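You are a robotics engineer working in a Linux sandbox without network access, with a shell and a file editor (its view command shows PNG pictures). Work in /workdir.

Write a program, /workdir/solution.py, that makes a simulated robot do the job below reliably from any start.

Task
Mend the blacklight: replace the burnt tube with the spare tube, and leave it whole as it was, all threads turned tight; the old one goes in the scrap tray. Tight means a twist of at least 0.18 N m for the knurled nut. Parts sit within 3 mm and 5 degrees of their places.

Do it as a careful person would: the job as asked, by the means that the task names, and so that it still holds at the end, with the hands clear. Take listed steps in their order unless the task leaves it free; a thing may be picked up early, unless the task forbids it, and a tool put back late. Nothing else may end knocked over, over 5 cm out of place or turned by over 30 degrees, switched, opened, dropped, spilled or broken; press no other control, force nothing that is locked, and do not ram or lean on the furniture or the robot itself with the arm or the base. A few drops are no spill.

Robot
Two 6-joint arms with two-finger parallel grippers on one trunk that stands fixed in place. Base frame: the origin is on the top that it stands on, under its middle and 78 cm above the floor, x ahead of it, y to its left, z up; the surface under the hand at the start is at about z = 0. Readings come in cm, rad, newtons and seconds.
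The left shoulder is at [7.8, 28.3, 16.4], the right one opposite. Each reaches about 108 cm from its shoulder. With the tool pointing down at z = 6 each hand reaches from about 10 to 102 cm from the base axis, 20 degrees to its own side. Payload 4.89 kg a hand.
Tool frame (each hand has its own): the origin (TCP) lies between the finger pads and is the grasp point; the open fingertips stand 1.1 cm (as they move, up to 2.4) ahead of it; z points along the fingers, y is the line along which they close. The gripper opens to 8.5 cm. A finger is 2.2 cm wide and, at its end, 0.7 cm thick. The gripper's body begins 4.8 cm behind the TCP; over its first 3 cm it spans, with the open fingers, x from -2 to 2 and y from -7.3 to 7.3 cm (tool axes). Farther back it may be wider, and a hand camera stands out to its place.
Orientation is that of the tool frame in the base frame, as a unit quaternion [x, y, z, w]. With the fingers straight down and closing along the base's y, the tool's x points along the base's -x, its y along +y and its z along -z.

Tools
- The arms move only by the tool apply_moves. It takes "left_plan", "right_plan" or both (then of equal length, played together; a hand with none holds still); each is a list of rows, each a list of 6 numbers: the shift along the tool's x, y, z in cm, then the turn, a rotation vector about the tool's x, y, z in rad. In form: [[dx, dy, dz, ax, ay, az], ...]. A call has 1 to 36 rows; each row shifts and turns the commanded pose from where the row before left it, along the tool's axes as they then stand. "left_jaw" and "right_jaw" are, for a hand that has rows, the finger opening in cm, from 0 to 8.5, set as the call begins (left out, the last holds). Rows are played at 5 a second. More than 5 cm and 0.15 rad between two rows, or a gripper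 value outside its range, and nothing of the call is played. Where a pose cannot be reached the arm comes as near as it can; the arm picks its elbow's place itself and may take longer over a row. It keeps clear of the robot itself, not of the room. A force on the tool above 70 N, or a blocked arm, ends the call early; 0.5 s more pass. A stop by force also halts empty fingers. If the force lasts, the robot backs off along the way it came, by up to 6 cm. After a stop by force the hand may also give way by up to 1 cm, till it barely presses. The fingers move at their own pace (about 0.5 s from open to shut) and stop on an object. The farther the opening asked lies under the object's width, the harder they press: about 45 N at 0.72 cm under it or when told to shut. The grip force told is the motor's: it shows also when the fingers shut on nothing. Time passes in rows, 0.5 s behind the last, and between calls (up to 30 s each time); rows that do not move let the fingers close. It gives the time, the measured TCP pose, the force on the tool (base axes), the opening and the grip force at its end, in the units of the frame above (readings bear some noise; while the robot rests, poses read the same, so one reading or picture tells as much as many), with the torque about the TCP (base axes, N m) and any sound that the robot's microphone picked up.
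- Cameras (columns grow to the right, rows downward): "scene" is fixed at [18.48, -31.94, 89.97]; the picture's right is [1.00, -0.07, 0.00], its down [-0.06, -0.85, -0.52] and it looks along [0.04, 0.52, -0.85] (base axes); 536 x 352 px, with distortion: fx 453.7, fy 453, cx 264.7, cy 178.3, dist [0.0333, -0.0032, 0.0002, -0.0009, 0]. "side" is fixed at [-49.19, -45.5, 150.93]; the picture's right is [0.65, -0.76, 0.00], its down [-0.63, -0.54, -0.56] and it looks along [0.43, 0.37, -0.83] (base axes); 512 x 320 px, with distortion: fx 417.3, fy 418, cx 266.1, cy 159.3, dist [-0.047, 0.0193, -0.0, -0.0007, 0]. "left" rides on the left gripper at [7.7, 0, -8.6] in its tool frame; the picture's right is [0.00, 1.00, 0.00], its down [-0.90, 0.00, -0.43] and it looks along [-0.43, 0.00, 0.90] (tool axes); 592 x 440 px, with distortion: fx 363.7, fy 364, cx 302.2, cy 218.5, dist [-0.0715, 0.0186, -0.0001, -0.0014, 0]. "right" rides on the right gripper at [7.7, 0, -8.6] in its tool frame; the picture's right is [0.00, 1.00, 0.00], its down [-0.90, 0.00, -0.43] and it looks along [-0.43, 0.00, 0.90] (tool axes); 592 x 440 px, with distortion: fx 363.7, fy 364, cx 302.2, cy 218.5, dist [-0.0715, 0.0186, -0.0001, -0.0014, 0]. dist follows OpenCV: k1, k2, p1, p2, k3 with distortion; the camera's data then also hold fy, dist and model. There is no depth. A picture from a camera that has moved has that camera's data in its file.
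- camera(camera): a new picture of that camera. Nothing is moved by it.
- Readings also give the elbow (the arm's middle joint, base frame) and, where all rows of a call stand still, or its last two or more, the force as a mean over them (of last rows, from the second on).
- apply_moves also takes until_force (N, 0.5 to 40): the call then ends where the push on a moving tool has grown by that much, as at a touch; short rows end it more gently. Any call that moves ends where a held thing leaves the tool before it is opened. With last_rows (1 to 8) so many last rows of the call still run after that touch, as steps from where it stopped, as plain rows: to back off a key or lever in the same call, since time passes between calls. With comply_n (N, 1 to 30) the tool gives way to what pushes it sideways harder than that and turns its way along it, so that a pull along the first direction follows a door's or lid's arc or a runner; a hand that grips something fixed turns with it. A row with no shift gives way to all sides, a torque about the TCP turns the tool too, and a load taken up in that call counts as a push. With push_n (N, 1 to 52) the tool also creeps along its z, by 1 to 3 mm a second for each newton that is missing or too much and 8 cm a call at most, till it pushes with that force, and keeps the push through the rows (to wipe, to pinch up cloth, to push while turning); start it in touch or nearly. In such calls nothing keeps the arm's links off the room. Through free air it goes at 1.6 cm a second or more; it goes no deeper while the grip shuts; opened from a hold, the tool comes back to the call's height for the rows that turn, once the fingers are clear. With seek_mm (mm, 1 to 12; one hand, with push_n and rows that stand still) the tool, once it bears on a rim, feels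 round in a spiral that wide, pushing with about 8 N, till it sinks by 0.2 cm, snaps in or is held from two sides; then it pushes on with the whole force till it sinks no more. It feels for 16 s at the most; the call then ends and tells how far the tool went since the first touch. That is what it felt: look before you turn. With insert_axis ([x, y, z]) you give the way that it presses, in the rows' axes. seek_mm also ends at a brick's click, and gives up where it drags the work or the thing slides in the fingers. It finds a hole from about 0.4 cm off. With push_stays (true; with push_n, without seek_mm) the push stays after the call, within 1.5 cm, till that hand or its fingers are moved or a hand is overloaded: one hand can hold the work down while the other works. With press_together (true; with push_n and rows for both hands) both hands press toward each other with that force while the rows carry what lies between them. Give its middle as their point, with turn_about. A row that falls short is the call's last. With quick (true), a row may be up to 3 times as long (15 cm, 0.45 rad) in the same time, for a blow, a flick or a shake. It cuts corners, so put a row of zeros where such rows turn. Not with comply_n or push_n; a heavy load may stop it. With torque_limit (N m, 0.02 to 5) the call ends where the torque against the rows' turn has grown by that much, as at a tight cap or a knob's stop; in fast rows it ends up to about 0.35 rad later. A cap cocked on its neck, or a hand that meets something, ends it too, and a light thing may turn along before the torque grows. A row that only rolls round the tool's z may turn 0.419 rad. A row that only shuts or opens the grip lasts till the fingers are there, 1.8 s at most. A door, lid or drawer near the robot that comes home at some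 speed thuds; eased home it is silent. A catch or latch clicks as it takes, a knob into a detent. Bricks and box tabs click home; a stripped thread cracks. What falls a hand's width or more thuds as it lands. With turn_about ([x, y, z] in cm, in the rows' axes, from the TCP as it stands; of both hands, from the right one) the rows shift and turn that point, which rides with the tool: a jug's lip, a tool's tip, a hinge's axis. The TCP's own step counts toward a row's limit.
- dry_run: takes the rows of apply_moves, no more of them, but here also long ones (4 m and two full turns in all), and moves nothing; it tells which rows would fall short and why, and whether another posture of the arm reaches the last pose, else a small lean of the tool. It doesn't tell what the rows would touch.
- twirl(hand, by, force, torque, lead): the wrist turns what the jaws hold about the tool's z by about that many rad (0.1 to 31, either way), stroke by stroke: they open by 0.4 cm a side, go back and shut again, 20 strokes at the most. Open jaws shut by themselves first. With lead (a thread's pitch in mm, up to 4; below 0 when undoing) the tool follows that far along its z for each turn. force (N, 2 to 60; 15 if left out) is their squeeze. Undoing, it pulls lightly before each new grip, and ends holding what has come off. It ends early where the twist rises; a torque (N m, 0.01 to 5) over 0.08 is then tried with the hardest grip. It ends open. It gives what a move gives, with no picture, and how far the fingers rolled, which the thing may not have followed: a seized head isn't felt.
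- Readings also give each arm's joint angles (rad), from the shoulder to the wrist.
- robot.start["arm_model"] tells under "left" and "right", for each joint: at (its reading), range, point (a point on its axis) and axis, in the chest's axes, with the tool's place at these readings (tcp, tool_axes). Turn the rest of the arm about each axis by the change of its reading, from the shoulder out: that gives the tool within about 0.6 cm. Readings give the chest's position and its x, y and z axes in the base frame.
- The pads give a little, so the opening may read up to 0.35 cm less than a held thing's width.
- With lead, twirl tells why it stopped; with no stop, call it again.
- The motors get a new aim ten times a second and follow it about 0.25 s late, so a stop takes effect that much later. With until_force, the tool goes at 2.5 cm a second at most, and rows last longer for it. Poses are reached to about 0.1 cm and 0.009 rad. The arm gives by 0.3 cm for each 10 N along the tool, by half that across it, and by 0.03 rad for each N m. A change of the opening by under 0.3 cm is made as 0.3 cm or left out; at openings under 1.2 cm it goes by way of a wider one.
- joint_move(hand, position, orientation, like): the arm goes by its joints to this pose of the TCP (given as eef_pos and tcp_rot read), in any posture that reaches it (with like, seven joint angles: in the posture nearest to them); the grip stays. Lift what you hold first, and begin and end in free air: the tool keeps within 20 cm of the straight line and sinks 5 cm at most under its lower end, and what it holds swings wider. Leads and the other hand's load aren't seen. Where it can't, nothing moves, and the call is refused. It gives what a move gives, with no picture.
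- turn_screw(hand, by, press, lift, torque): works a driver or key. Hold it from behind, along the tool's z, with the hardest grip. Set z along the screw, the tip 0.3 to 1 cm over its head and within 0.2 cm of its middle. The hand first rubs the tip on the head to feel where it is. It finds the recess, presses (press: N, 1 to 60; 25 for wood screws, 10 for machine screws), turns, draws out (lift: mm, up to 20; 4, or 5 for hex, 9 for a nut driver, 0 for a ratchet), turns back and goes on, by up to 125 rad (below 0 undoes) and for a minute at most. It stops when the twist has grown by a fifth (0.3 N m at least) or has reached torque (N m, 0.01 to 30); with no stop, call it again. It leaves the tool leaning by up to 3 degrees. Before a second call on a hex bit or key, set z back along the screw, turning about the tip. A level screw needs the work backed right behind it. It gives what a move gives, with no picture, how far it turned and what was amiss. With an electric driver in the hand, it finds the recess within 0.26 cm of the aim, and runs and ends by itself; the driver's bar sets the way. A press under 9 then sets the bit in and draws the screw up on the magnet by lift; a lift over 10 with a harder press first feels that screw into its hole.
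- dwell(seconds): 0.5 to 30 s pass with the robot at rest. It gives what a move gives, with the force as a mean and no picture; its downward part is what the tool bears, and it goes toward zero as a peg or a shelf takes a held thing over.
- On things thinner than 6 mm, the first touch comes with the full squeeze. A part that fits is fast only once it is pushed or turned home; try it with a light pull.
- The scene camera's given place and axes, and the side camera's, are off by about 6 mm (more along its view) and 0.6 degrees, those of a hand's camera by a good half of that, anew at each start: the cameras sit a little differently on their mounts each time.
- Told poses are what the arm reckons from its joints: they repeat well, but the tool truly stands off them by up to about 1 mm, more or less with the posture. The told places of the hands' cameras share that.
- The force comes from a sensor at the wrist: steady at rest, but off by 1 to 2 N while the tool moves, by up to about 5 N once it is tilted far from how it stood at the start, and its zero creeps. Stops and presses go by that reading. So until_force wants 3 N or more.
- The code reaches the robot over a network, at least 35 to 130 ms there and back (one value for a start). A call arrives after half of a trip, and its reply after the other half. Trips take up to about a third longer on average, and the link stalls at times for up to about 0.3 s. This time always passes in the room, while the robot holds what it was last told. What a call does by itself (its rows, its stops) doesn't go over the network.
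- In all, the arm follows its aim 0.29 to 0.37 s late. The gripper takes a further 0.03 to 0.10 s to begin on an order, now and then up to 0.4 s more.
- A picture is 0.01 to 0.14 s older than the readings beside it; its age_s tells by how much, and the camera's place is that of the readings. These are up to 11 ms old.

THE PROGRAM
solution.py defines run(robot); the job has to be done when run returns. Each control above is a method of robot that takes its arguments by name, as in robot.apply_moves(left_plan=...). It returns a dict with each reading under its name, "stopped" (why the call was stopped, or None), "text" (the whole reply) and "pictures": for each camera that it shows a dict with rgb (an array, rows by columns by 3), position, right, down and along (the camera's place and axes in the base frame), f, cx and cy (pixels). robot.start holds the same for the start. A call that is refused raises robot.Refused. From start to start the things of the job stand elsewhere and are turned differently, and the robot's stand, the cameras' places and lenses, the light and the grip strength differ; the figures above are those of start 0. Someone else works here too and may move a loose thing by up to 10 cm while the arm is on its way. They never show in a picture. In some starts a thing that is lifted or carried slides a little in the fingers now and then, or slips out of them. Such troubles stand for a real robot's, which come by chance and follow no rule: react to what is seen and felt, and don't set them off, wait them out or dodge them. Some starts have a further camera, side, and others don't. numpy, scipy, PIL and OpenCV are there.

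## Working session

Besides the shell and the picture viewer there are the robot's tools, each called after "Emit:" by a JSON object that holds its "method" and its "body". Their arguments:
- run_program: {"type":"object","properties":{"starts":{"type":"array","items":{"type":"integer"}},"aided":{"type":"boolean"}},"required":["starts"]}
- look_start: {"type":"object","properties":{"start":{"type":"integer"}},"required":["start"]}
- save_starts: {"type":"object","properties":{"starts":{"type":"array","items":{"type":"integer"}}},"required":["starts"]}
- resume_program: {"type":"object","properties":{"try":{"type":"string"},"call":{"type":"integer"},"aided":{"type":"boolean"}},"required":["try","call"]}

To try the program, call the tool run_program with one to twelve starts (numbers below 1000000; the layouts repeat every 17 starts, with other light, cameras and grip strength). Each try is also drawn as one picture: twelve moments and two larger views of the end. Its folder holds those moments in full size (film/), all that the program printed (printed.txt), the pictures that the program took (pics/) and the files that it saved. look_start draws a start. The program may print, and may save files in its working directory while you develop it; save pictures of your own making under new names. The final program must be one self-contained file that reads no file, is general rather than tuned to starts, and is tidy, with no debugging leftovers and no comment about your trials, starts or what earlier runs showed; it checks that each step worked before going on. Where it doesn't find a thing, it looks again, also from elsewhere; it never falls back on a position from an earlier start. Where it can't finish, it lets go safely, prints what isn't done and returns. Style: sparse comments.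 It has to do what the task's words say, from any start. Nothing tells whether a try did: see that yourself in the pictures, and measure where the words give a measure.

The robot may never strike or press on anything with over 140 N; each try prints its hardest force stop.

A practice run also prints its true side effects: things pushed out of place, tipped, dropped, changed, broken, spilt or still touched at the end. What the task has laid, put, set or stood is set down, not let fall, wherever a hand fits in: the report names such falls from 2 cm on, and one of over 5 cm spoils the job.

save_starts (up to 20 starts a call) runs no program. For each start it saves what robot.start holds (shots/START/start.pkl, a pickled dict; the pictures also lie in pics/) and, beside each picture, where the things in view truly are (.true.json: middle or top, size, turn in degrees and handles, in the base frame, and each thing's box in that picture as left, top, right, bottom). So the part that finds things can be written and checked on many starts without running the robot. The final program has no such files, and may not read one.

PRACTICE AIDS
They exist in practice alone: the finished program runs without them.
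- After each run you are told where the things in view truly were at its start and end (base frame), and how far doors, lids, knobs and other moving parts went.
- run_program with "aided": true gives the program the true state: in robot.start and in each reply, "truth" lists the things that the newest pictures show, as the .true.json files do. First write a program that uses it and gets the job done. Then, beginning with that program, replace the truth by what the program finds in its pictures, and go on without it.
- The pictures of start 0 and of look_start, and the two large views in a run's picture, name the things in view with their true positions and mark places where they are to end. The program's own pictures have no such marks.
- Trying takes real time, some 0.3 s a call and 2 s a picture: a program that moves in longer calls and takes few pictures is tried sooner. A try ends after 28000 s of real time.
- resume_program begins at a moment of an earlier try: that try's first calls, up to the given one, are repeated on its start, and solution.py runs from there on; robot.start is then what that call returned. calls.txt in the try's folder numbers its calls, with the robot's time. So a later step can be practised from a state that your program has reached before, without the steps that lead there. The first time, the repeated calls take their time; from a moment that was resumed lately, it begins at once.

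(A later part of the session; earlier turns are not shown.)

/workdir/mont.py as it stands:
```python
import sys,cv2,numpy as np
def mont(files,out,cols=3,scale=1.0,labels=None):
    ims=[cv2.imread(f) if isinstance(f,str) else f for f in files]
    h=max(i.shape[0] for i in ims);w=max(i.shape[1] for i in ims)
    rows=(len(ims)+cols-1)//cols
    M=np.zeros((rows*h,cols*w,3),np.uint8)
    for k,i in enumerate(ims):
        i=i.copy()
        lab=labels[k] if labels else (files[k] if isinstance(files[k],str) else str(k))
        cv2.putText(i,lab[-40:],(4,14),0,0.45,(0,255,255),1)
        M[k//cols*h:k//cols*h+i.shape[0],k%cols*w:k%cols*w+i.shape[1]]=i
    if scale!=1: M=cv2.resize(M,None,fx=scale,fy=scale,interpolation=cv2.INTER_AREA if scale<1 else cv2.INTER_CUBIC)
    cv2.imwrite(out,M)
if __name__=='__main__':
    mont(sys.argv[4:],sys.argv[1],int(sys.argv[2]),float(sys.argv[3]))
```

View /workdir/v/a.png

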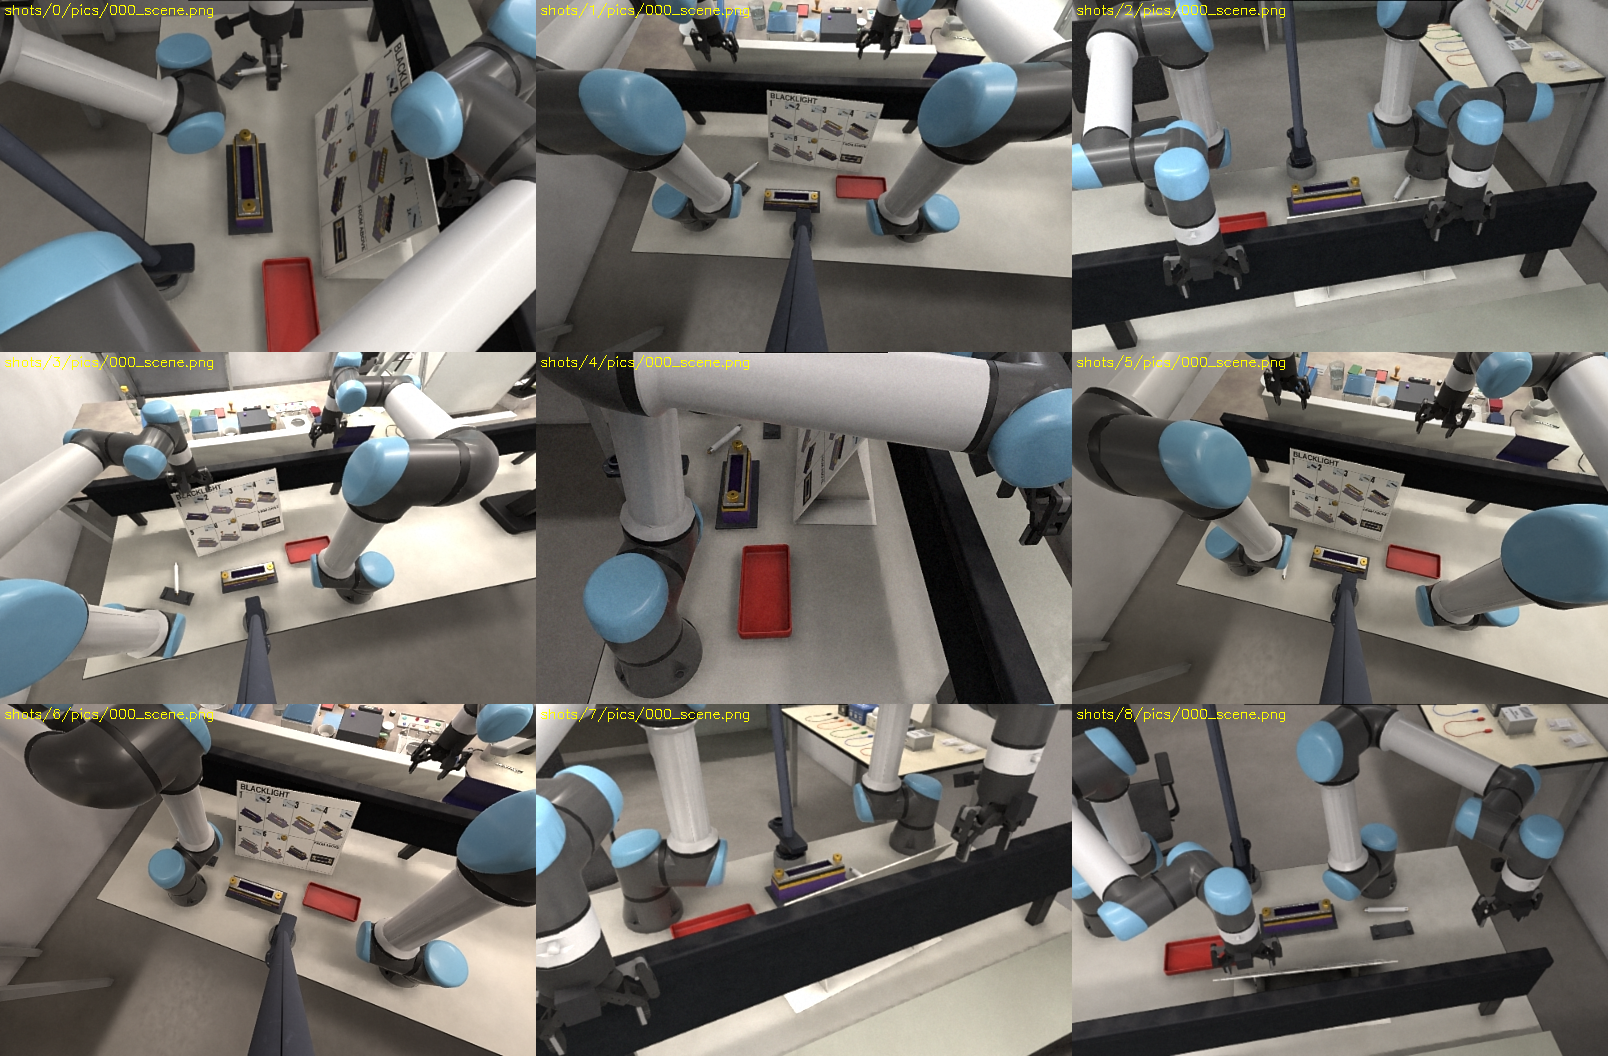

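View /workdir/v/b.png

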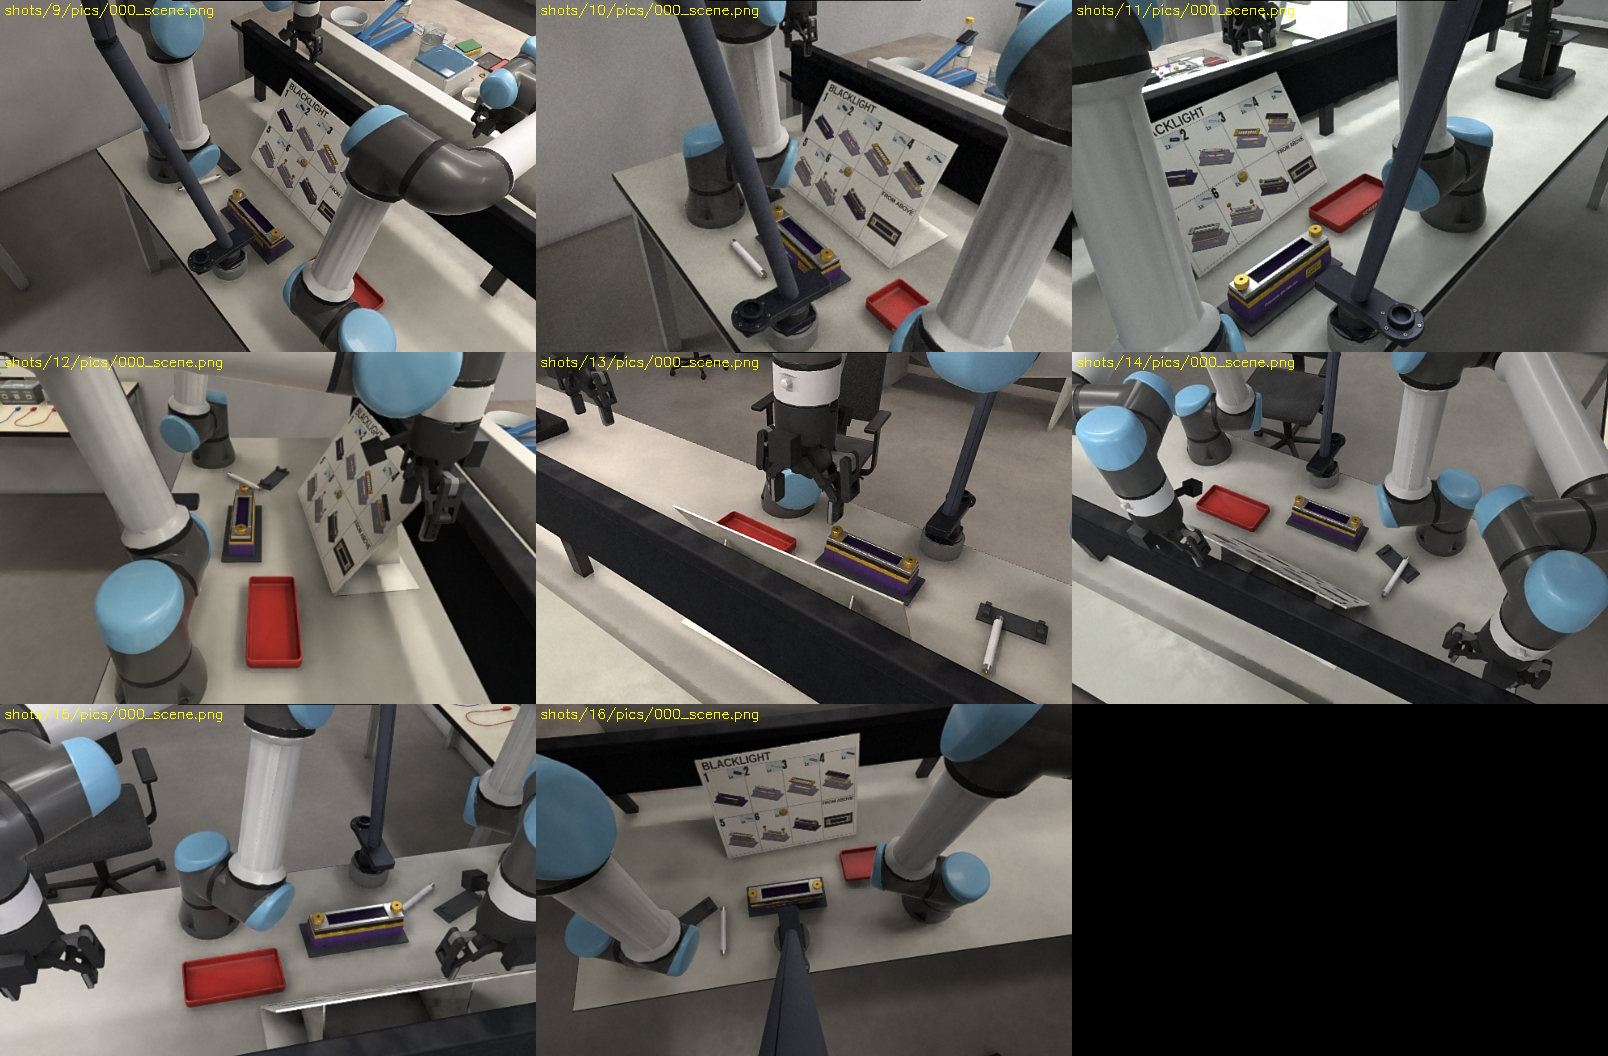

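```bash
cd /workdir; python3 mont.py v/a.png 3 1 shots/{0,1,2,3,4,5,6,7,8}/pics/000_side.png; python3 mont.py v/b.png 3 1 shots/{0,3,4,8,10,13}/pics/000_left.png; python3 -c "
import cv2
i=cv2.imread('shots/0/pics/000_left.png');cv2.imwrite('v/c.png',cv2.resize(i[:220],None,fx=3,fy=3,interpolation=cv2.INTER_CUBIC))"
```

```text
(no output)
```

View /workdir/v/a.png

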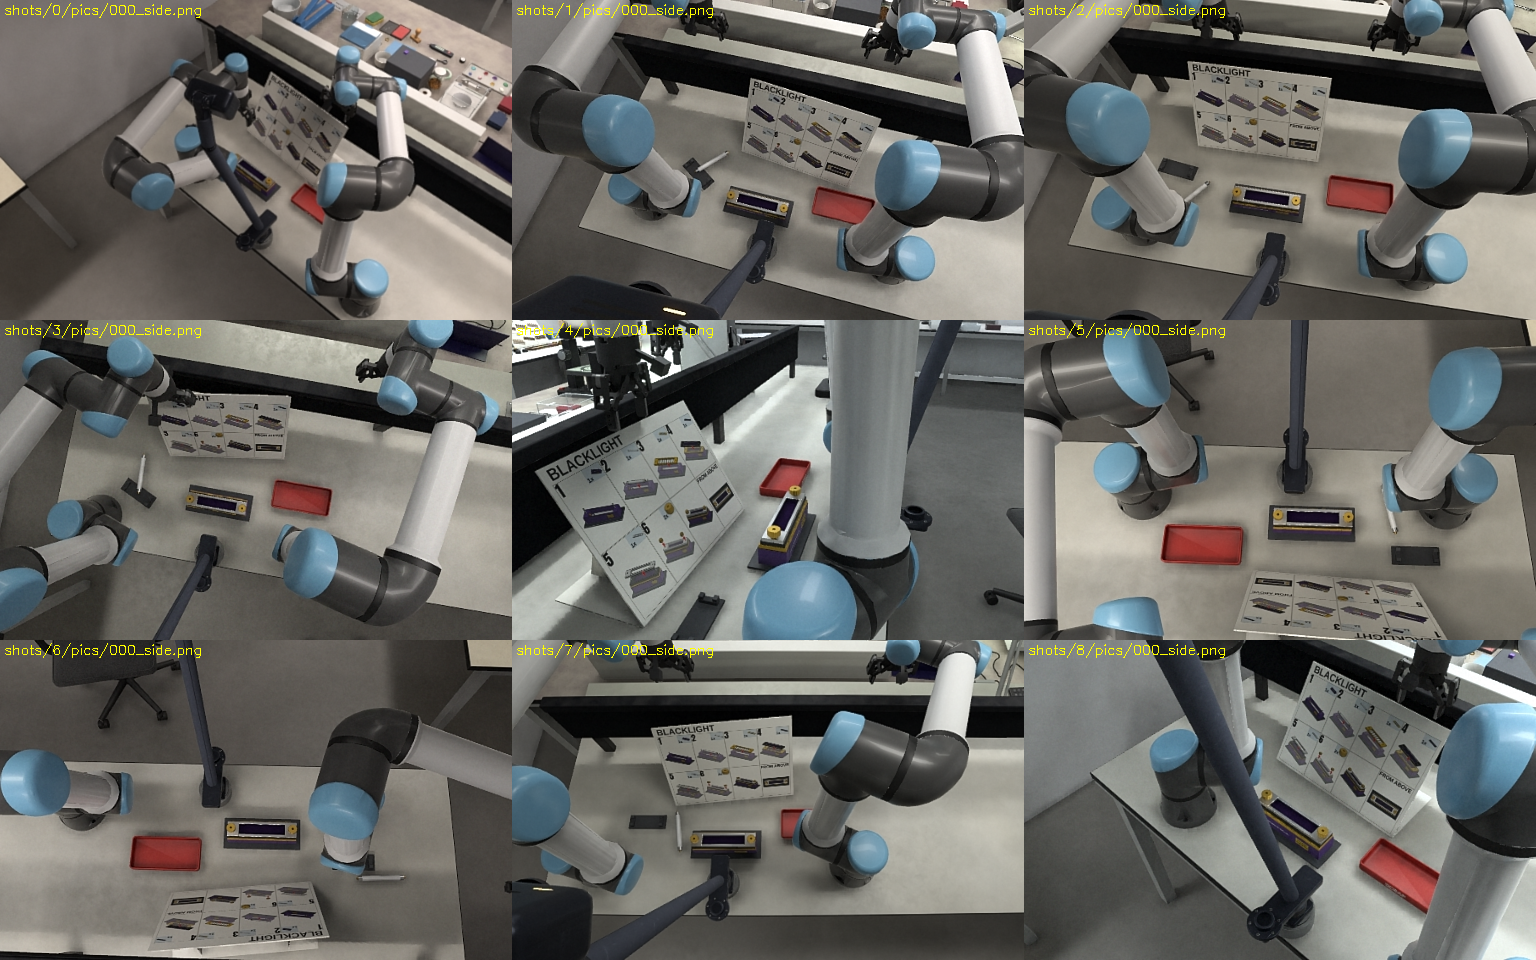

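View /workdir/v/b.png

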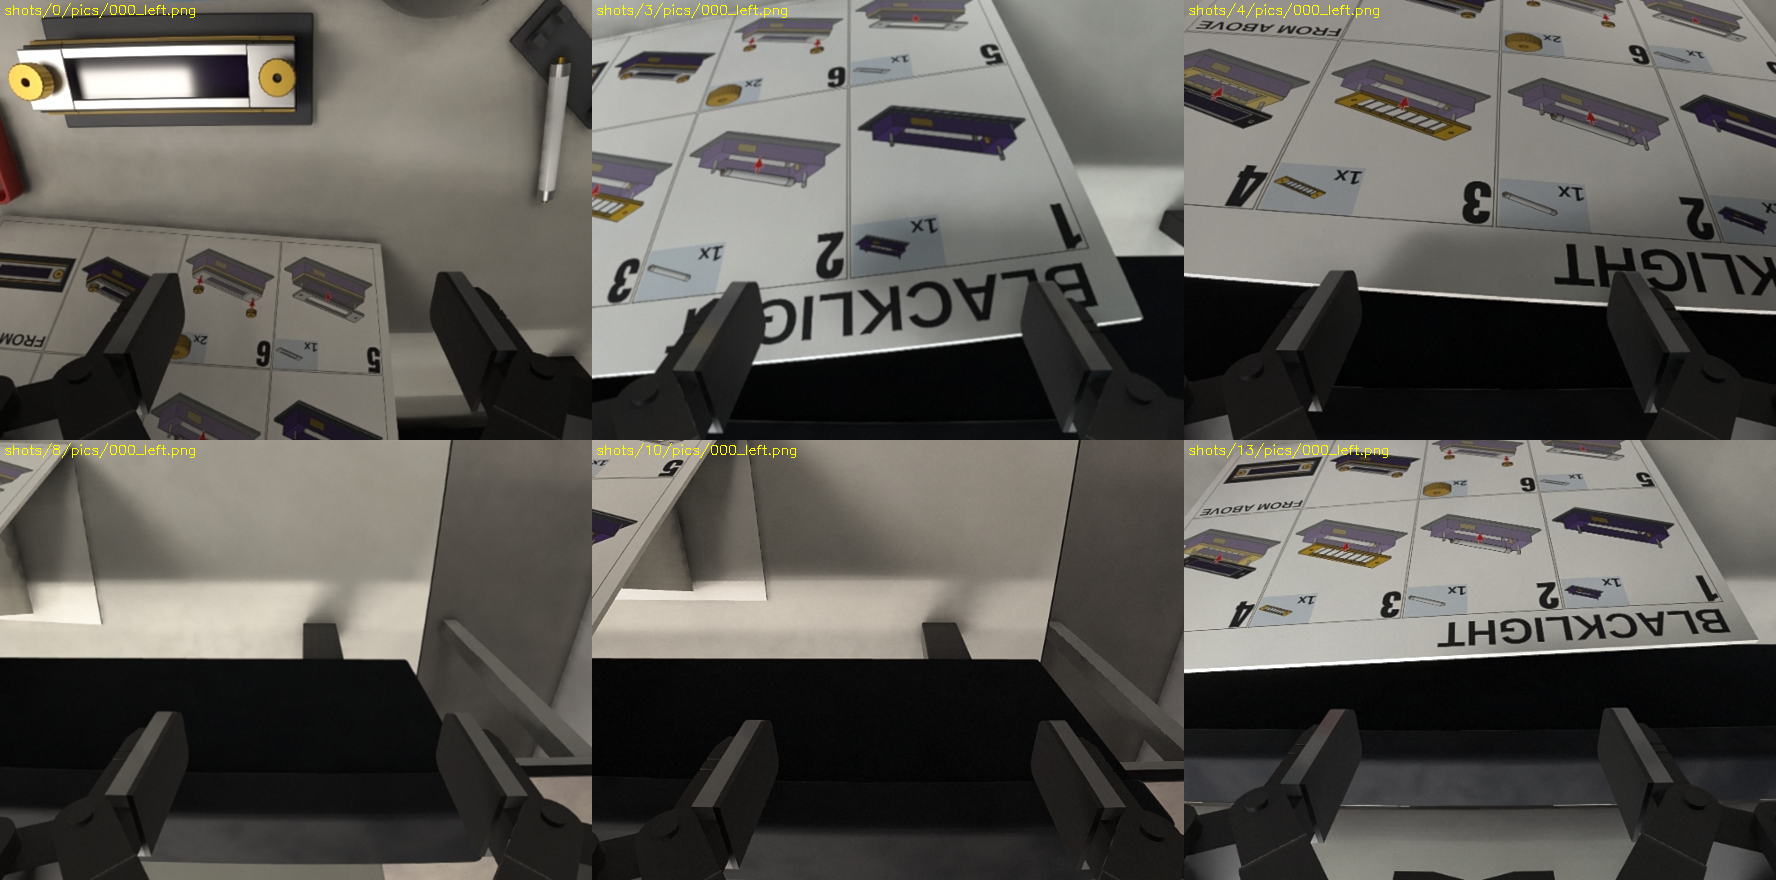

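View /workdir/v/c.png

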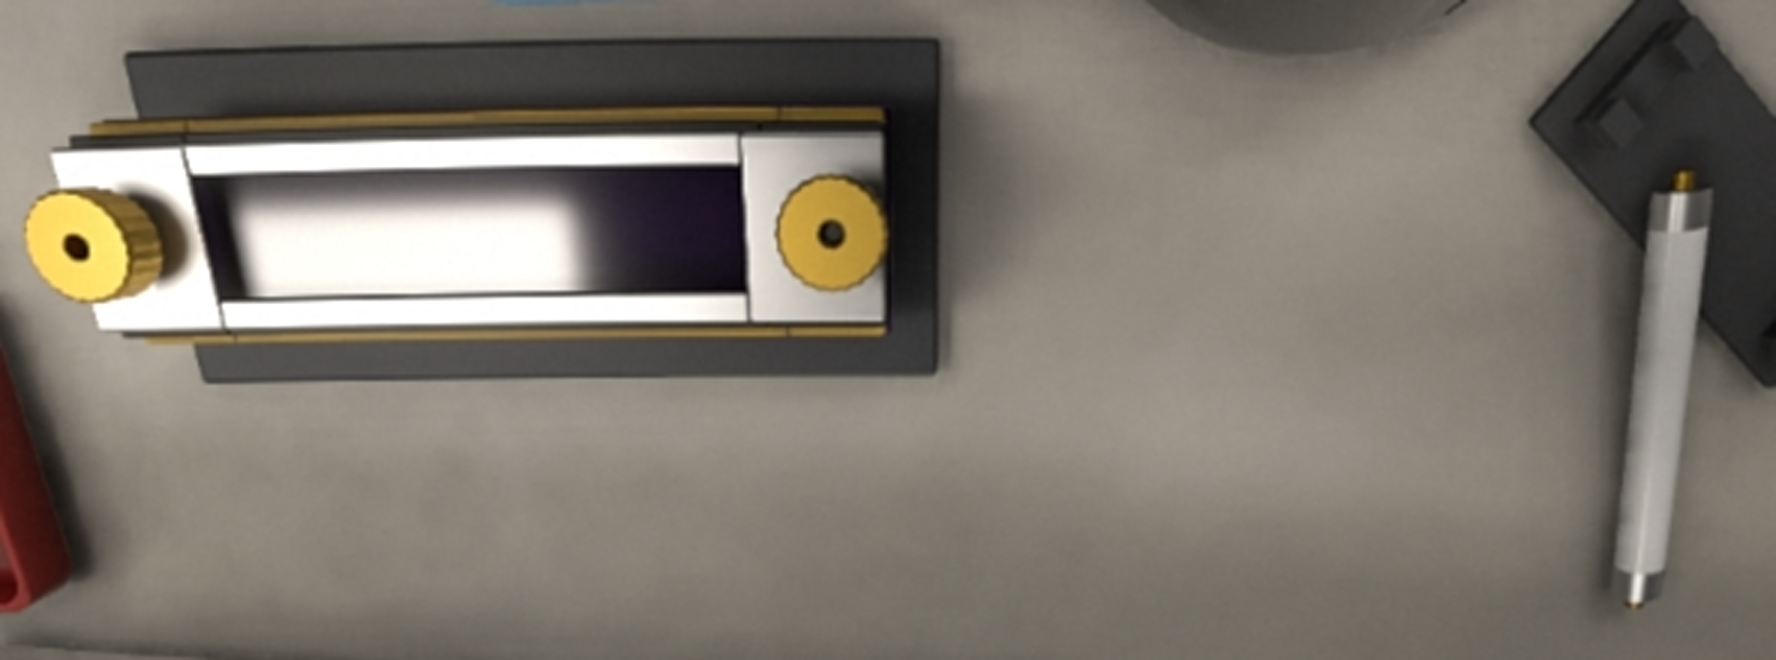

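```bash
cd /workdir; cat > xlib.py <<'E'
import numpy as np, cv2, time
from scipy.spatial.transform import Rotation as Rot
def down(yaw):
    """tool down; yaw = direction of the tool's x (camera side) in the base frame"""
    c,s=np.cos(yaw),np.sin(yaw)
    return np.array([[c,s,0],[s,-c,0],[0,0,-1.]])
class X:
    def __init__(s,robot):
        s.r=robot; s.last=robot.start; s.n=0
    def pose(s,h):
        return np.array(s.last[h+'_eef_pos']),Rot.from_quat(s.last[h+'_tcp_rot']).as_matrix()
    def rows(s,h,p,R=None,step=4.0,astep=0.14,frm=None):
        p0,R0=frm or s.pose(h)
        R=R0 if R is None else R
        p=np.array(p,float)
        rv=Rot.from_matrix(R0.T@R).as_rotvec()
        n=int(max(1,np.ceil(np.linalg.norm(p-p0)/step),np.ceil(np.linalg.norm(rv)/astep)))
        out=[];Rc=R0
        for i in range(n):
            out.append([float(v) for v in (*(Rc.T@(p-p0)/n),*(rv/n))]);Rc=Rc@Rot.from_rotvec(rv/n).as_matrix()
        return out
    def do(s,name,tag='',**k):
        r=getattr(s.r,name)(**k); 
        if 'left_eef_pos' in r: s.last=r
        return r
    def show(s,h,tag=''):
        r=s.last
        print(f"{tag} t={r['t']} p={r[h+'_eef_pos']} q={r[h+'_tcp_rot']} F={r[h+'_contact_force']} T={r[h+'_torque']} o={r[h+'_opening']} g={r[h+'_finger_force']} j={r[h+'_joint angles']} stop={r['stopped']}")
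    def move(s,h,p,R=None,jaw=None,step=4.0,tag='',**k):
        rows=s.rows(h,p,R,step)
        while rows:
            a={h+'_plan':rows[:36]};rows=rows[36:]
            if jaw is not None:a[h+'_jaw']=jaw
            r=s.do('apply_moves',**a,**k)
            if r['stopped']:break
        s.show(h,tag or f'move {np.round(p,2)}')
        return r
    def jaw(s,h,w,n=1):
        r=s.do('apply_moves',**{h+'_plan':[[0]*6]*n,h+'_jaw':w}); s.show(h,f'jaw {w}');return r
    def cam(s,c):
        return s.r.camera(camera=c)
    def truth(s,name,r=None):
        return [t for t in (r or s.r.start)['truth'] if t['name']==name]
E
cat > m1.py <<'E'
def run(robot):
    x=X(robot)
    print([a for a in dir(robot) if not a.startswith('_')])
    h='right'
    p,R=x.pose(h)
    r=x.move(h,p+[0,0,10])
    print(r.keys(), r['pictures'].keys()); print(r['text'])
    r=robot.dry_run(right_plan=x.rows(h,[25,-10,38],down(np.pi/2),step=100,astep=10)); print(r)
    r=robot.dry_run(right_plan=x.rows(h,[6,30,5],down(np.pi),step=100,astep=10)); print(r)
    r=x.move(h,[25,-10,38],down(np.pi))
    r=x.cam(h);print(r.keys(), r['text'], r.get('truth'))
    r=x.move(h,[22,-9,22],down(np.pi))
    x.cam(h)
    r=x.move(h,[18,-9,14],down(np.pi),jaw=4.5)
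    x.cam(h)
    r=x.move(h,[18,-9,9.3],down(np.pi),step=1)
    x.cam(h)
    r=x.jaw(h,2.4)
    x.cam(h)
    r=x.do('twirl',hand=h,by=-20,force=25,lead=-1.0); print(r['text'])
    x.cam(h)
    x.cam('scene')
E
cat xlib.py m1.py > solution.py
```

```text
(no output)
```

Emit:
{"method": "run_program", "body": {"starts": [3], "aided": true}}

```text
start 3: the program ran to its end; ended at 87 s after 16 calls; force stops 0; side effects: none; picture: runs/002_start3/film.png
truly, at the start (base frame, cm): tube guard middle [18.0, 0.0, 5.0], turned -90.0 degrees; filter pane middle [18.0, 0.0, 5.8], turned -90.0 degrees; lamp bezel middle [18.0, 0.0, 6.7], turned -90.0 degrees; spare tube middle [23.6, 30.1, 1.1], turned -176.0 degrees; knurled nut middle [18.0, 9.0, 7.9], turned -90.0 degrees; knurled nut middle [18.0, -9.0, 7.9], turned -90.0 degrees; scrap top [25.0, -29.0, 0.4], turned -90.0 degrees; leaflet middle [44.3, 1.6, 13.3], turned -82.0 degrees; blacklight housing middle [18.0, 0.0, 3.9], turned -90.0 degrees; tube cradle middle [16.3, 30.0, 1.1], turned -115.0 degrees
truly, at the end (base frame, cm): tube guard middle [18.0, 0.0, 5.0], turned -90.0 degrees; filter pane middle [18.0, 0.0, 5.9], turned -90.0 degrees; lamp bezel middle [18.0, 0.0, 6.7], turned -90.0 degrees; spare tube middle [23.6, 30.1, 1.1], turned -176.0 degrees; knurled nut middle [18.0, 9.0, 7.9], turned -90.0 degrees; knurled nut middle [17.9, -9.0, 8.2], turned 108.0 degrees; scrap top [25.0, -29.0, 0.4], turned -90.0 degrees; blacklight housing middle [18.0, 0.0, 3.9], turned -90.0 degrees; scrap tray middle [25.0, -29.0, 1.3], turned -90.0 degrees; leaflet middle [44.3, 1.6, 13.3], turned -82.0 degrees; tube cradle middle [16.3, 30.0, 1.1], turned -115.0 degrees
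': -176.0, 'tilt': 3, 'foot_top_z': [0.0, 2.3]}, {'name': 'knurled nut', 'centre': [18.0, 9.0, 7.9], 'size': [2.6, 2.6, 1.6], 'yaw': -90.0, 'tilt': 0, 'foot_top_z': [7.1, 8.7]}, {'name': 'knurled nut', 'centre': [18.0, -9.0, 7.9], 'size': [2.6, 2.6, 1.6], 'yaw': -90.0, 'tilt': 0, 'foot_top_z': [7.1, 8.7]}, {'name': 'scrap', 'top': [25.0, -29.0, 0.4], 'size': [20.2, 9.2], 'yaw': -90.0}, {'name': 'leaflet', 'centre': [44.3, 1.6, 13.3], 'size': [42.0, 19.3, 26.5], 'yaw': -82.0, 'tilt': 0, 'foot_top_z': [0.0, 26.5]}, {'name': 'blacklight housing', 'centre': [18.0, 0.0, 3.9], 'size': [23.6, 9.6, 7.7], 'yaw': -90.0, 'tilt': 0, 'foot_top_z': [0.0, 7.7]}, {'name': 'scrap tray', 'centre': [25.0, -29.0, 1.3], 'size': [21.0, 10.0, 2.6], 'yaw': -90.0, 'tilt': 0, 'foot_top_z': [0.0, 2.6]}, {'name': 'tube cradle', 'centre': [16.3, 30.0, 1.1], 'size': [13.0, 5.0, 2.1], 'yaw': -115.0, 'tilt': 0, 'foot_top_z': [0.0, 2.1]}]
move [22 -9 22] t=6.7 p=[21.97, -9.04, 22.02] q=[0.0, 1.0, 0.0, -0.003] F=[-0.3, -0.3, 0.6] T=[0.07, -0.03, 0.0] o=8.53 g=0.1 j=[0.742, -0.326, 0.0, 2.166, 1.833, 1.566, 0.74] stop=None
move [18 -9 14] t=8.1 p=[18.03, -8.98, 13.95] q=[0.0, 1.0, 0.001, 0.0] F=[1.0, -0.3, 0.5] T=[0.07, 0.13, 0.01] o=4.51 g=0.0 j=[0.831, -0.281, 0.0, 2.36, 2.08, 1.571, 0.829] stop=None
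move [18.  -9.   9.3] t=9.9 p=[17.97, -9.05, 9.34] q=[0.0, 1.0, 0.001, 0.0] F=[0.4, -0.2, 0.7] T=[0.06, 0.06, 0.02] o=4.51 g=0.1 j=[0.829, -0.194, 0.0, 2.442, 2.25, 1.569, 0.829] stop=None
jaw 2.4 t=11.2 p=[17.98, -8.98, 9.52] q=[0.0, 1.0, 0.002, 0.0] F=[-0.4, -2.0, 6.3] T=[0.03, 0.12, -0.01] o=2.59 g=18.7 j=[0.829, -0.197, 0.0, 2.438, 2.244, 1.569, 0.829] stop=None
t: 86.7
left_eef_pos: [45.34, 14.01, 28.3]
left_tcp_rot: [0.001, 1.0, 0.0, 0.002]
left_contact_force: [-0.5, 0.0, -0.1]
left_mean force: [0.06, -0.1, -0.11]
left_torque: [-0.01, -0.08, -0.01]
left_opening: 8.53
left_finger_force: 0.1
left_joint angles: [0.337, -0.056, 0.0, 1.789, 1.737, 1.571, 0.335]
left_elbow: [3.58, 42.09, 58.78]
right_eef_pos: [17.88, -9.05, 9.71]
right_tcp_rot: [0.985, 0.174, -0.002, -0.004]
right_contact_force: [0.2, -0.2, -0.1]
right_mean force: [0.14, -0.19, -0.04]
right_torque: [0.04, 0.04, 0.0]
right_opening: 3.83
right_finger_force: 0.1
right_joint angles: [0.827, -0.206, 0.0, 2.438, 2.236, 1.562, -2.663]
right_elbow: [-0.41, -47.91, 58.0]
chest position: [0.01, 0.0, 16.38]
chest axes: [[1.0, 0.0, 0.0], [0.0, 1.0, 0.0], [0.0, 0.0, 1.0]]
head pan, tilt: [-0.195, 1.042]
fingers rolled: -16.074
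strokes: 7
```

```bash
cd /workdir; R=runs/002_start3; ls $R $R/pics; cut -c1-900 $R/printed.txt | head -40; cat $R/calls.txt | cut -c1-200; python3 mont.py v/a.png 3 1 $R/pics/*_right.png
```

```text
runs/002_start3:
calls.txt
film
film.png
pics
printed.txt
solution.py

runs/002_start3/pics:
000_left.json
000_left.png
000_right.json
000_right.png
000_scene.json
000_scene.png
000_side.json
000_side.png
005_right.json
005_right.png
008_right.json
008_right.png
010_right.json
010_right.png
012_right.json
012_right.png
014_right.json
014_right.png
017_right.json
017_right.png
018_scene.json
018_scene.png
['Refused', 'start']
move [ 60.35 -41.36  39.54] t=1.4 p=[60.32, -41.31, 39.55] q=[0.0, 1.0, 0.0, 0.001] F=[0.2, -0.1, -0.1] T=[0.04, 0.04, 0.0] o=8.53 g=0.0 j=[-0.237, 0.087, 0.0, 1.354, 1.443, 1.571, -0.237] stop=None
dict_keys(['stopped', 'text', 't', 'left_eef_pos', 'left_tcp_rot', 'left_contact_force', 'left_torque', 'left_opening', 'left_finger_force', 'left_joint angles', 'left_elbow', 'right_eef_pos', 'right_tcp_rot', 'right_contact_force', 'right_torque', 'right_opening', 'right_finger_force', 'right_joint angles', 'right_elbow', "right joints allow a turn about the tool's z of", 'chest position', 'chest axes', 'head pan, tilt', 'truth', 'pictures']) dict_keys([])
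t: 1.4
left_eef_pos: [45.34, 14.01, 28.3]
left_tcp_rot: [0.001, 1.0, 0.0, 0.002]
left_contact_force: [-0.1, 0.1, 0.1]
left_torque: [-0.01, -0.01, 0.0]
left_opening: 8.53
left_finger_force: 0.0
left_joint angles: [0.337, -0.056, 0.0, 1.789, 1.737, 1.571, 0.335]
left_elbow: [3.58, 42.09, 58.78]
right_eef_pos: [60.32, -41.31, 39.55]
right_tcp_rot: [0.0, 1.0, 0.0, 0.001]
right_contact_force: [0.2, -0.1, -0.1]
right_torque: [0.04, 0.04, 0.0]
right_opening: 8.53
right_finger_force: 0.0
right_joint angles: [-0.237, 0.087, 0.0, 1.354, 1.443, 1.571, -0.237]
right_elbow: [9.8, -42.19, 58.68]
right joints allow a turn about the tool's z of: [3.142, -2.793]
chest position: [0.01, 0.0, 16.38]
chest axes: [[1.0, 0.0, 0.0], [0.0, 1.0, 0.0], [0.0, 0.0, 1.0]]
head pan, tilt: [-0.195, 1.042]
{'stopped': None, 'text': 'every row is in reach', 'every row is in reach': '', 'truth': [{'name': 'tube guard', 'centre': [18.0, 0.0, 5.0], 'size': [20.4, 5.6, 0.8], 'yaw': -90.0, 'tilt': 0, 'foot_top_z': [4.6, 5.4]}, {'name': 'filter pane', 'centre': [18.0, 0.0, 5.8], 'size': [20.4, 5.0, 0.9], 'yaw': -90.0, 'tilt': 0, 'foot_top_z': [5.4, 6.3]}, {'name': 'lamp bezel', 'centre': [18.0, 0.0, 6.7], 'size': [20.4, 4.4, 0.8], 'yaw': -90.0, 'tilt': 0, 'foot_top_z': [6.3, 7.1]}, {'name': 'spare tube', 'centre': [23.6, 30.1, 1.1], 'size': [14.6, 1.6, 1.6], 'yaw': -176.0, 'tilt': 3, 'foot_top_z': [0.0, 2.3]}, {'name': 'knurled nut', 'centre': [18.0, 9.0, 7.9], 'size': [2.6, 2.6, 1.6], 'yaw': -90.0, 'tilt': 0, 'foot_top_z': [7.1, 8.7]}, {'name': 'knurled nut', 'centre': [18.0, -9.0, 7.9], 'size': [2.6, 2.6, 1.6], 'yaw': -90.0, 'tilt': 0, 'foot_top_z': [7.1, 8.7]}, {'name': 'scrap', 'top': [25.0, 
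{'stopped': None, 'text': 'right hand would fall short: row 1 (row 1: the arm would meet the other arm; short by 13.5 cm and 0.0 rad; no clear posture reaches the last pose from here)', 'right hand would fall short': 'row 1 (row 1: the arm would meet the other arm; short by 13.5 cm and 0.0 rad; no clear posture reaches the last pose from here)', 'truth': [{'name': 'tube guard', 'centre': [18.0, 0.0, 5.0], 'size': [20.4, 5.6, 0.8], 'yaw': -90.0, 'tilt': 0, 'foot_top_z': [4.6, 5.4]}, {'name': 'filter pane', 'centre': [18.0, 0.0, 5.8], 'size': [20.4, 5.0, 0.9], 'yaw': -90.0, 'tilt': 0, 'foot_top_z': [5.4, 6.3]}, {'name': 'lamp bezel', 'centre': [18.0, 0.0, 6.7], 'size': [20.4, 4.4, 0.8], 'yaw': -90.0, 'tilt': 0, 'foot_top_z': [6.3, 7.1]}, {'name': 'spare tube', 'centre': [23.6, 30.1, 1.1], 'size': [14.6, 1.6, 1.6], 'yaw': -176.0, 'tilt': 3, 'foot_top_z': [0.0, 2.3]}, {'name': 'knurled nut',
move [ 25 -10  38] t=4.7 p=[24.97, -9.99, 38.03] q=[0.0, 1.0, -0.001, 0.002] F=[0.3, -0.9, 0.2] T=[0.16, 0.04, -0.01] o=8.53 g=0.1 j=[0.67, -0.337, 0.0, 1.763, 1.426, 1.574, 0.67] stop=None
dict_keys(['stopped', 'text', 'taken', 'truth', 'pictures']) taken [{'name': 'tube guard', 'centre': [18.0, 0.0, 5.0], 'size': [20.4, 5.6, 0.8], 'yaw': -90.0, 'tilt': 0, 'foot_top_z': [4.6, 5.4]}, {'name': 'filter pane', 'centre': [18.0, 0.0, 5.8], 'size': [20.4, 5.0, 0.9], 'yaw': -90.0, 'tilt': 0, 'foot_top_z': [5.4, 6.3]}, {'name': 'lamp bezel', 'centre': [18.0, 0.0, 6.7], 'size': [20.4, 4.4, 0.8], 'yaw': -90.0, 'tilt': 0, 'foot_top_z': [6.3, 7.1]}, {'name': 'spare tube', 'centre': [23.6, 30.1, 1.1], 'size': [14.6, 1.6, 1.6], 'yaw': -176.0, 'tilt': 3, 'foot_top_z': [0.0, 2.3]}, {'name': 'knurled nut', 'centre': [18.0, 9.0, 7.9], 'size': [2.6, 2.6, 1.6], 'yaw': -90.0, 'tilt': 0, 'foot_top_z': [7.1, 8.7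]}, {'name': 'knurled nut', 'centre': [18.0, -9.0, 7.9], 'size': [2.6, 2.6, 1.6], 'yaw': -90.0, 'tilt': 0, 'foot_top_z': [7.1, 8.7]}, {'name': 'scrap', 'top': [25.0, -29.0, 0.4], 'size': [
move [22 -9 22] t=6.7 p=[21.97, -9.04, 22.02] q=[0.0, 1.0, 0.0, -0.003] F=[-0.3, -0.3, 0.6] T=[0.07, -0.03, 0.0] o=8.53 g=0.1 j=[0.742, -0.326, 0.0, 2.166, 1.833, 1.566, 0.74] stop=None
move [18 -9 14] t=8.1 p=[18.03, -8.98, 13.95] q=[0.0, 1.0, 0.001, 0.0] F=[1.0, -0.3, 0.5] T=[0.07, 0.13, 0.01] o=4.51 g=0.0 j=[0.831, -0.281, 0.0, 2.36, 2.08, 1.571, 0.829] stop=None
move [18.  -9.   9.3] t=9.9 p=[17.97, -9.05, 9.34] q=[0.0, 1.0, 0.001, 0.0] F=[0.4, -0.2, 0.7] T=[0.06, 0.06, 0.02] o=4.51 g=0.1 j=[0.829, -0.194, 0.0, 2.442, 2.25, 1.569, 0.829] stop=None
jaw 2.4 t=11.2 p=[17.98, -8.98, 9.52] q=[0.0, 1.0, 0.002, 0.0] F=[-0.4, -2.0, 6.3] T=[0.03, 0.12, -0.01] o=2.59 g=18.7 j=[0.829, -0.197, 0.0, 2.438, 2.244, 1.569, 0.829] stop=None
t: 86.7
left_eef_pos: [45.34, 14.01, 28.3]
left_tcp_rot: [0.001, 1.0, 0.0, 0.002]
left_contact_force: [-0.5, 0.0, -0.1]
left_mean force: [0.06, -0.1, -0.11]
left_torque: [-0.01, -0.08, -0.01]
left_opening: 8.53
left_finger_force: 0.1
1 1.4 s apply_moves
2 1.5 s dry_run
3 1.5 s dry_run
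4 4.7 s apply_moves
5 4.7 s camera
6 6.7 s apply_moves
7 6.7 s camera
8 8.1 s apply_moves
9 8.1 s camera
10 9.9 s apply_moves
11 9.9 s camera
12 11.2 s apply_moves
13 11.3 s camera
14 86.7 s twirl
15 86.8 s camera
16 86.9 s camera
```

View /workdir/v/a.png

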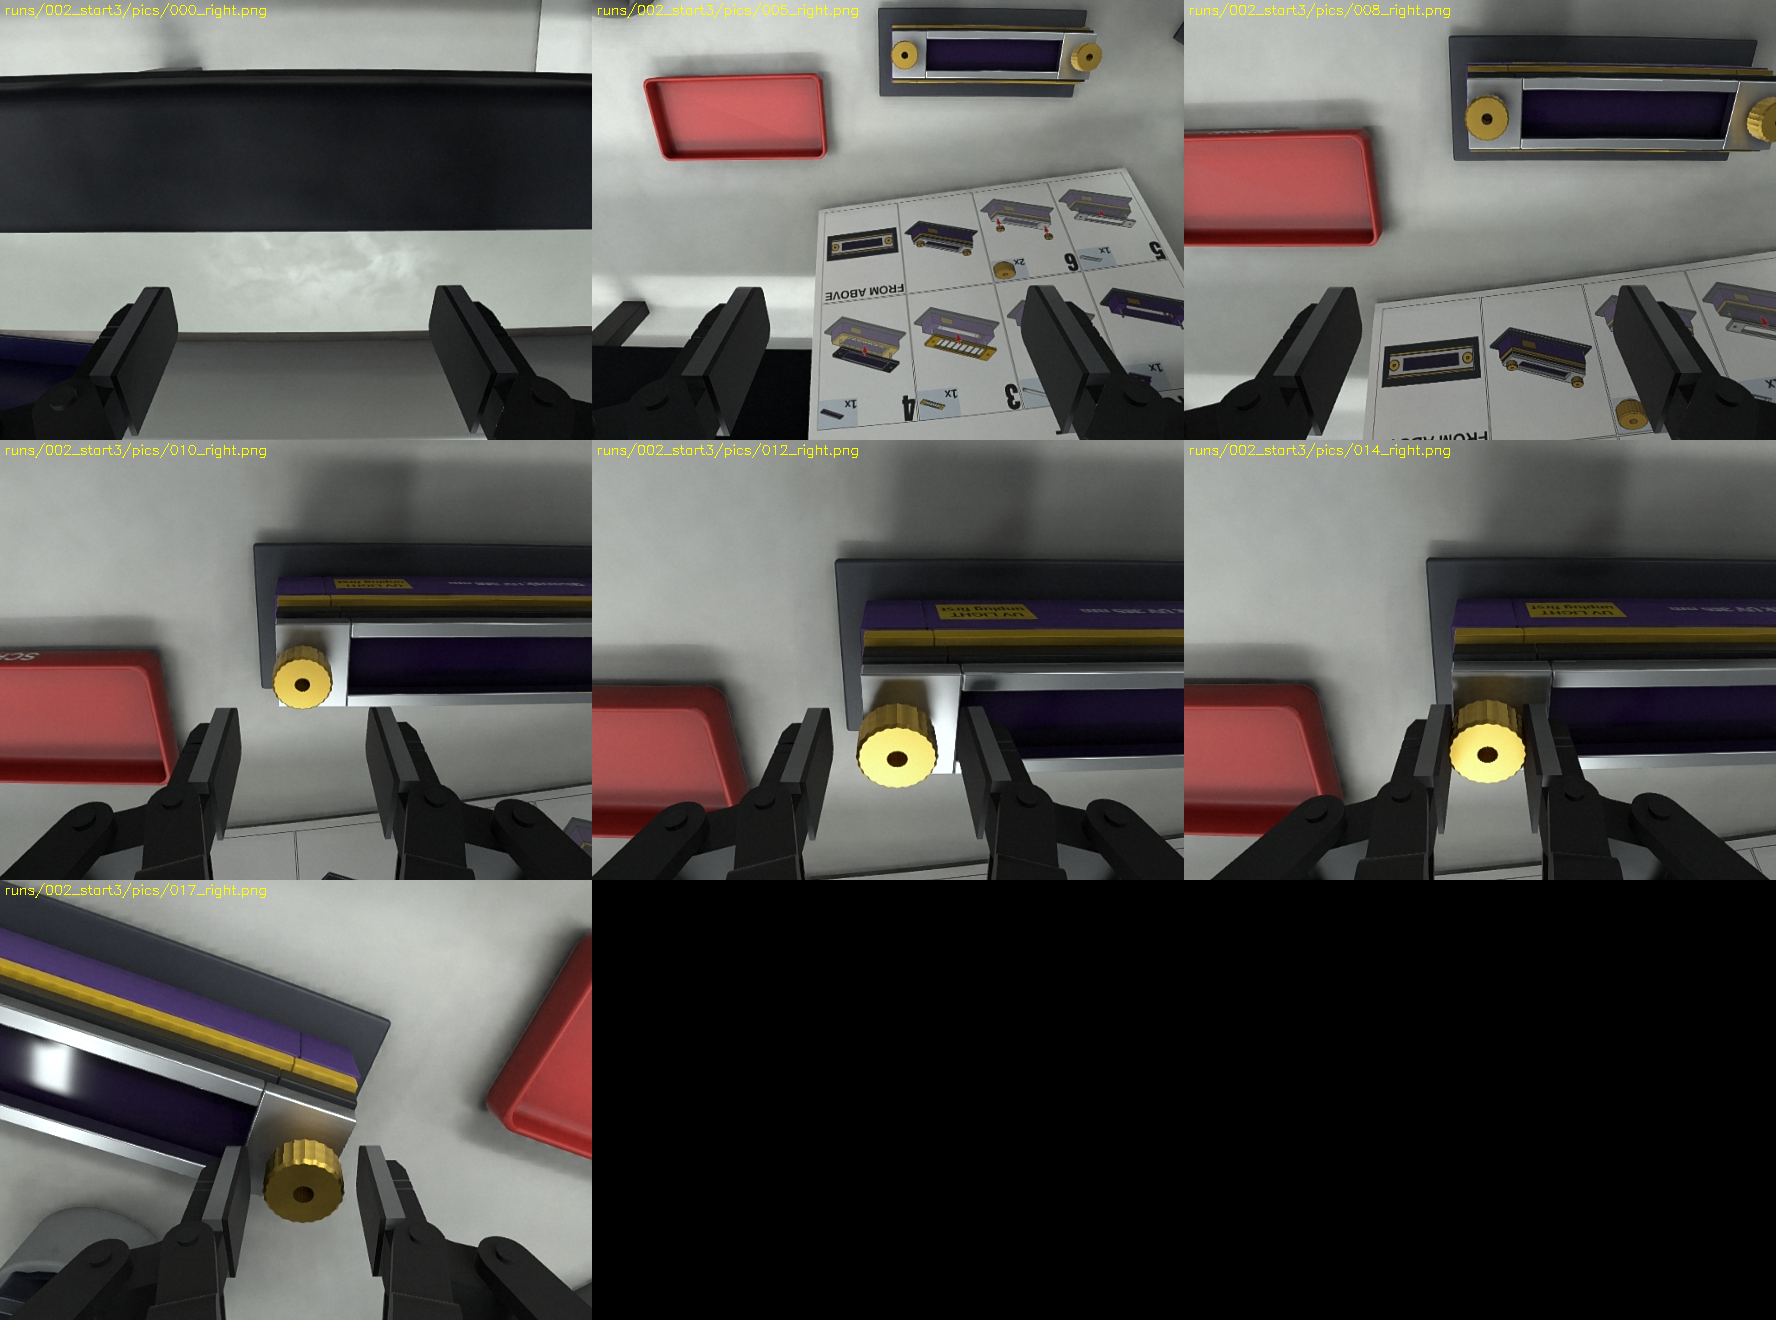

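```bash
cd /workdir; cat >> xlib.py <<'E'
def brief(r):
    return ' | '.join(l for l in r['text'].split('\n') if not l.startswith(('left_','right_','chest','head','t:')))
E
cat > m1.py <<'E'
def run(robot):
    x=X(robot)
    h='right'
    def undo():
        for i in range(4):
            r=x.do('twirl',hand=h,by=-31,force=25,lead=-1.0); x.show(h,'twirl');print(brief(r), [t for t in r['truth'] if 'nut' in t['name']][:2])
            if r[h+'_opening']<2.9: break
    undo()
    x.cam(h)
    p,R=x.pose(h)
    x.move(h,p+[0,0,3],step=1)
    x.move(h,p+[0,0,3],down(np.pi))
    x.cam(h)
    x.move(h,[18,-16,13],down(np.pi))
    x.move(h,[14,-18,4],down(np.pi))
    x.move(h,[14,-18,1.5],down(np.pi),step=0.3,until_force=4)
    x.cam(h)
    x.jaw(h,4)
    x.move(h,[14,-18,16],down(np.pi))
    x.move(h,[18,9,16],down(np.pi))
    x.move(h,[18,9,9.7],down(np.pi),step=1)
    undo()
    x.cam(h)
    p,R=x.pose(h)
    x.move(h,p+[0,0,3],step=1)
    x.move(h,p+[0,0,3],down(np.pi))
    x.cam(h)
    x.move(h,[14,-22,14],down(np.pi))
    x.move(h,[14,-22,4],down(np.pi))
    x.move(h,[14,-22,1.5],down(np.pi),step=0.3,until_force=4)
    x.jaw(h,4)
    x.move(h,[14,-22,20],down(np.pi))
    x.move(h,[25,0,20],down(np.pi))
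    x.cam(h)
E
cat xlib.py m1.py > solution.py
```

```text
(no output)
```

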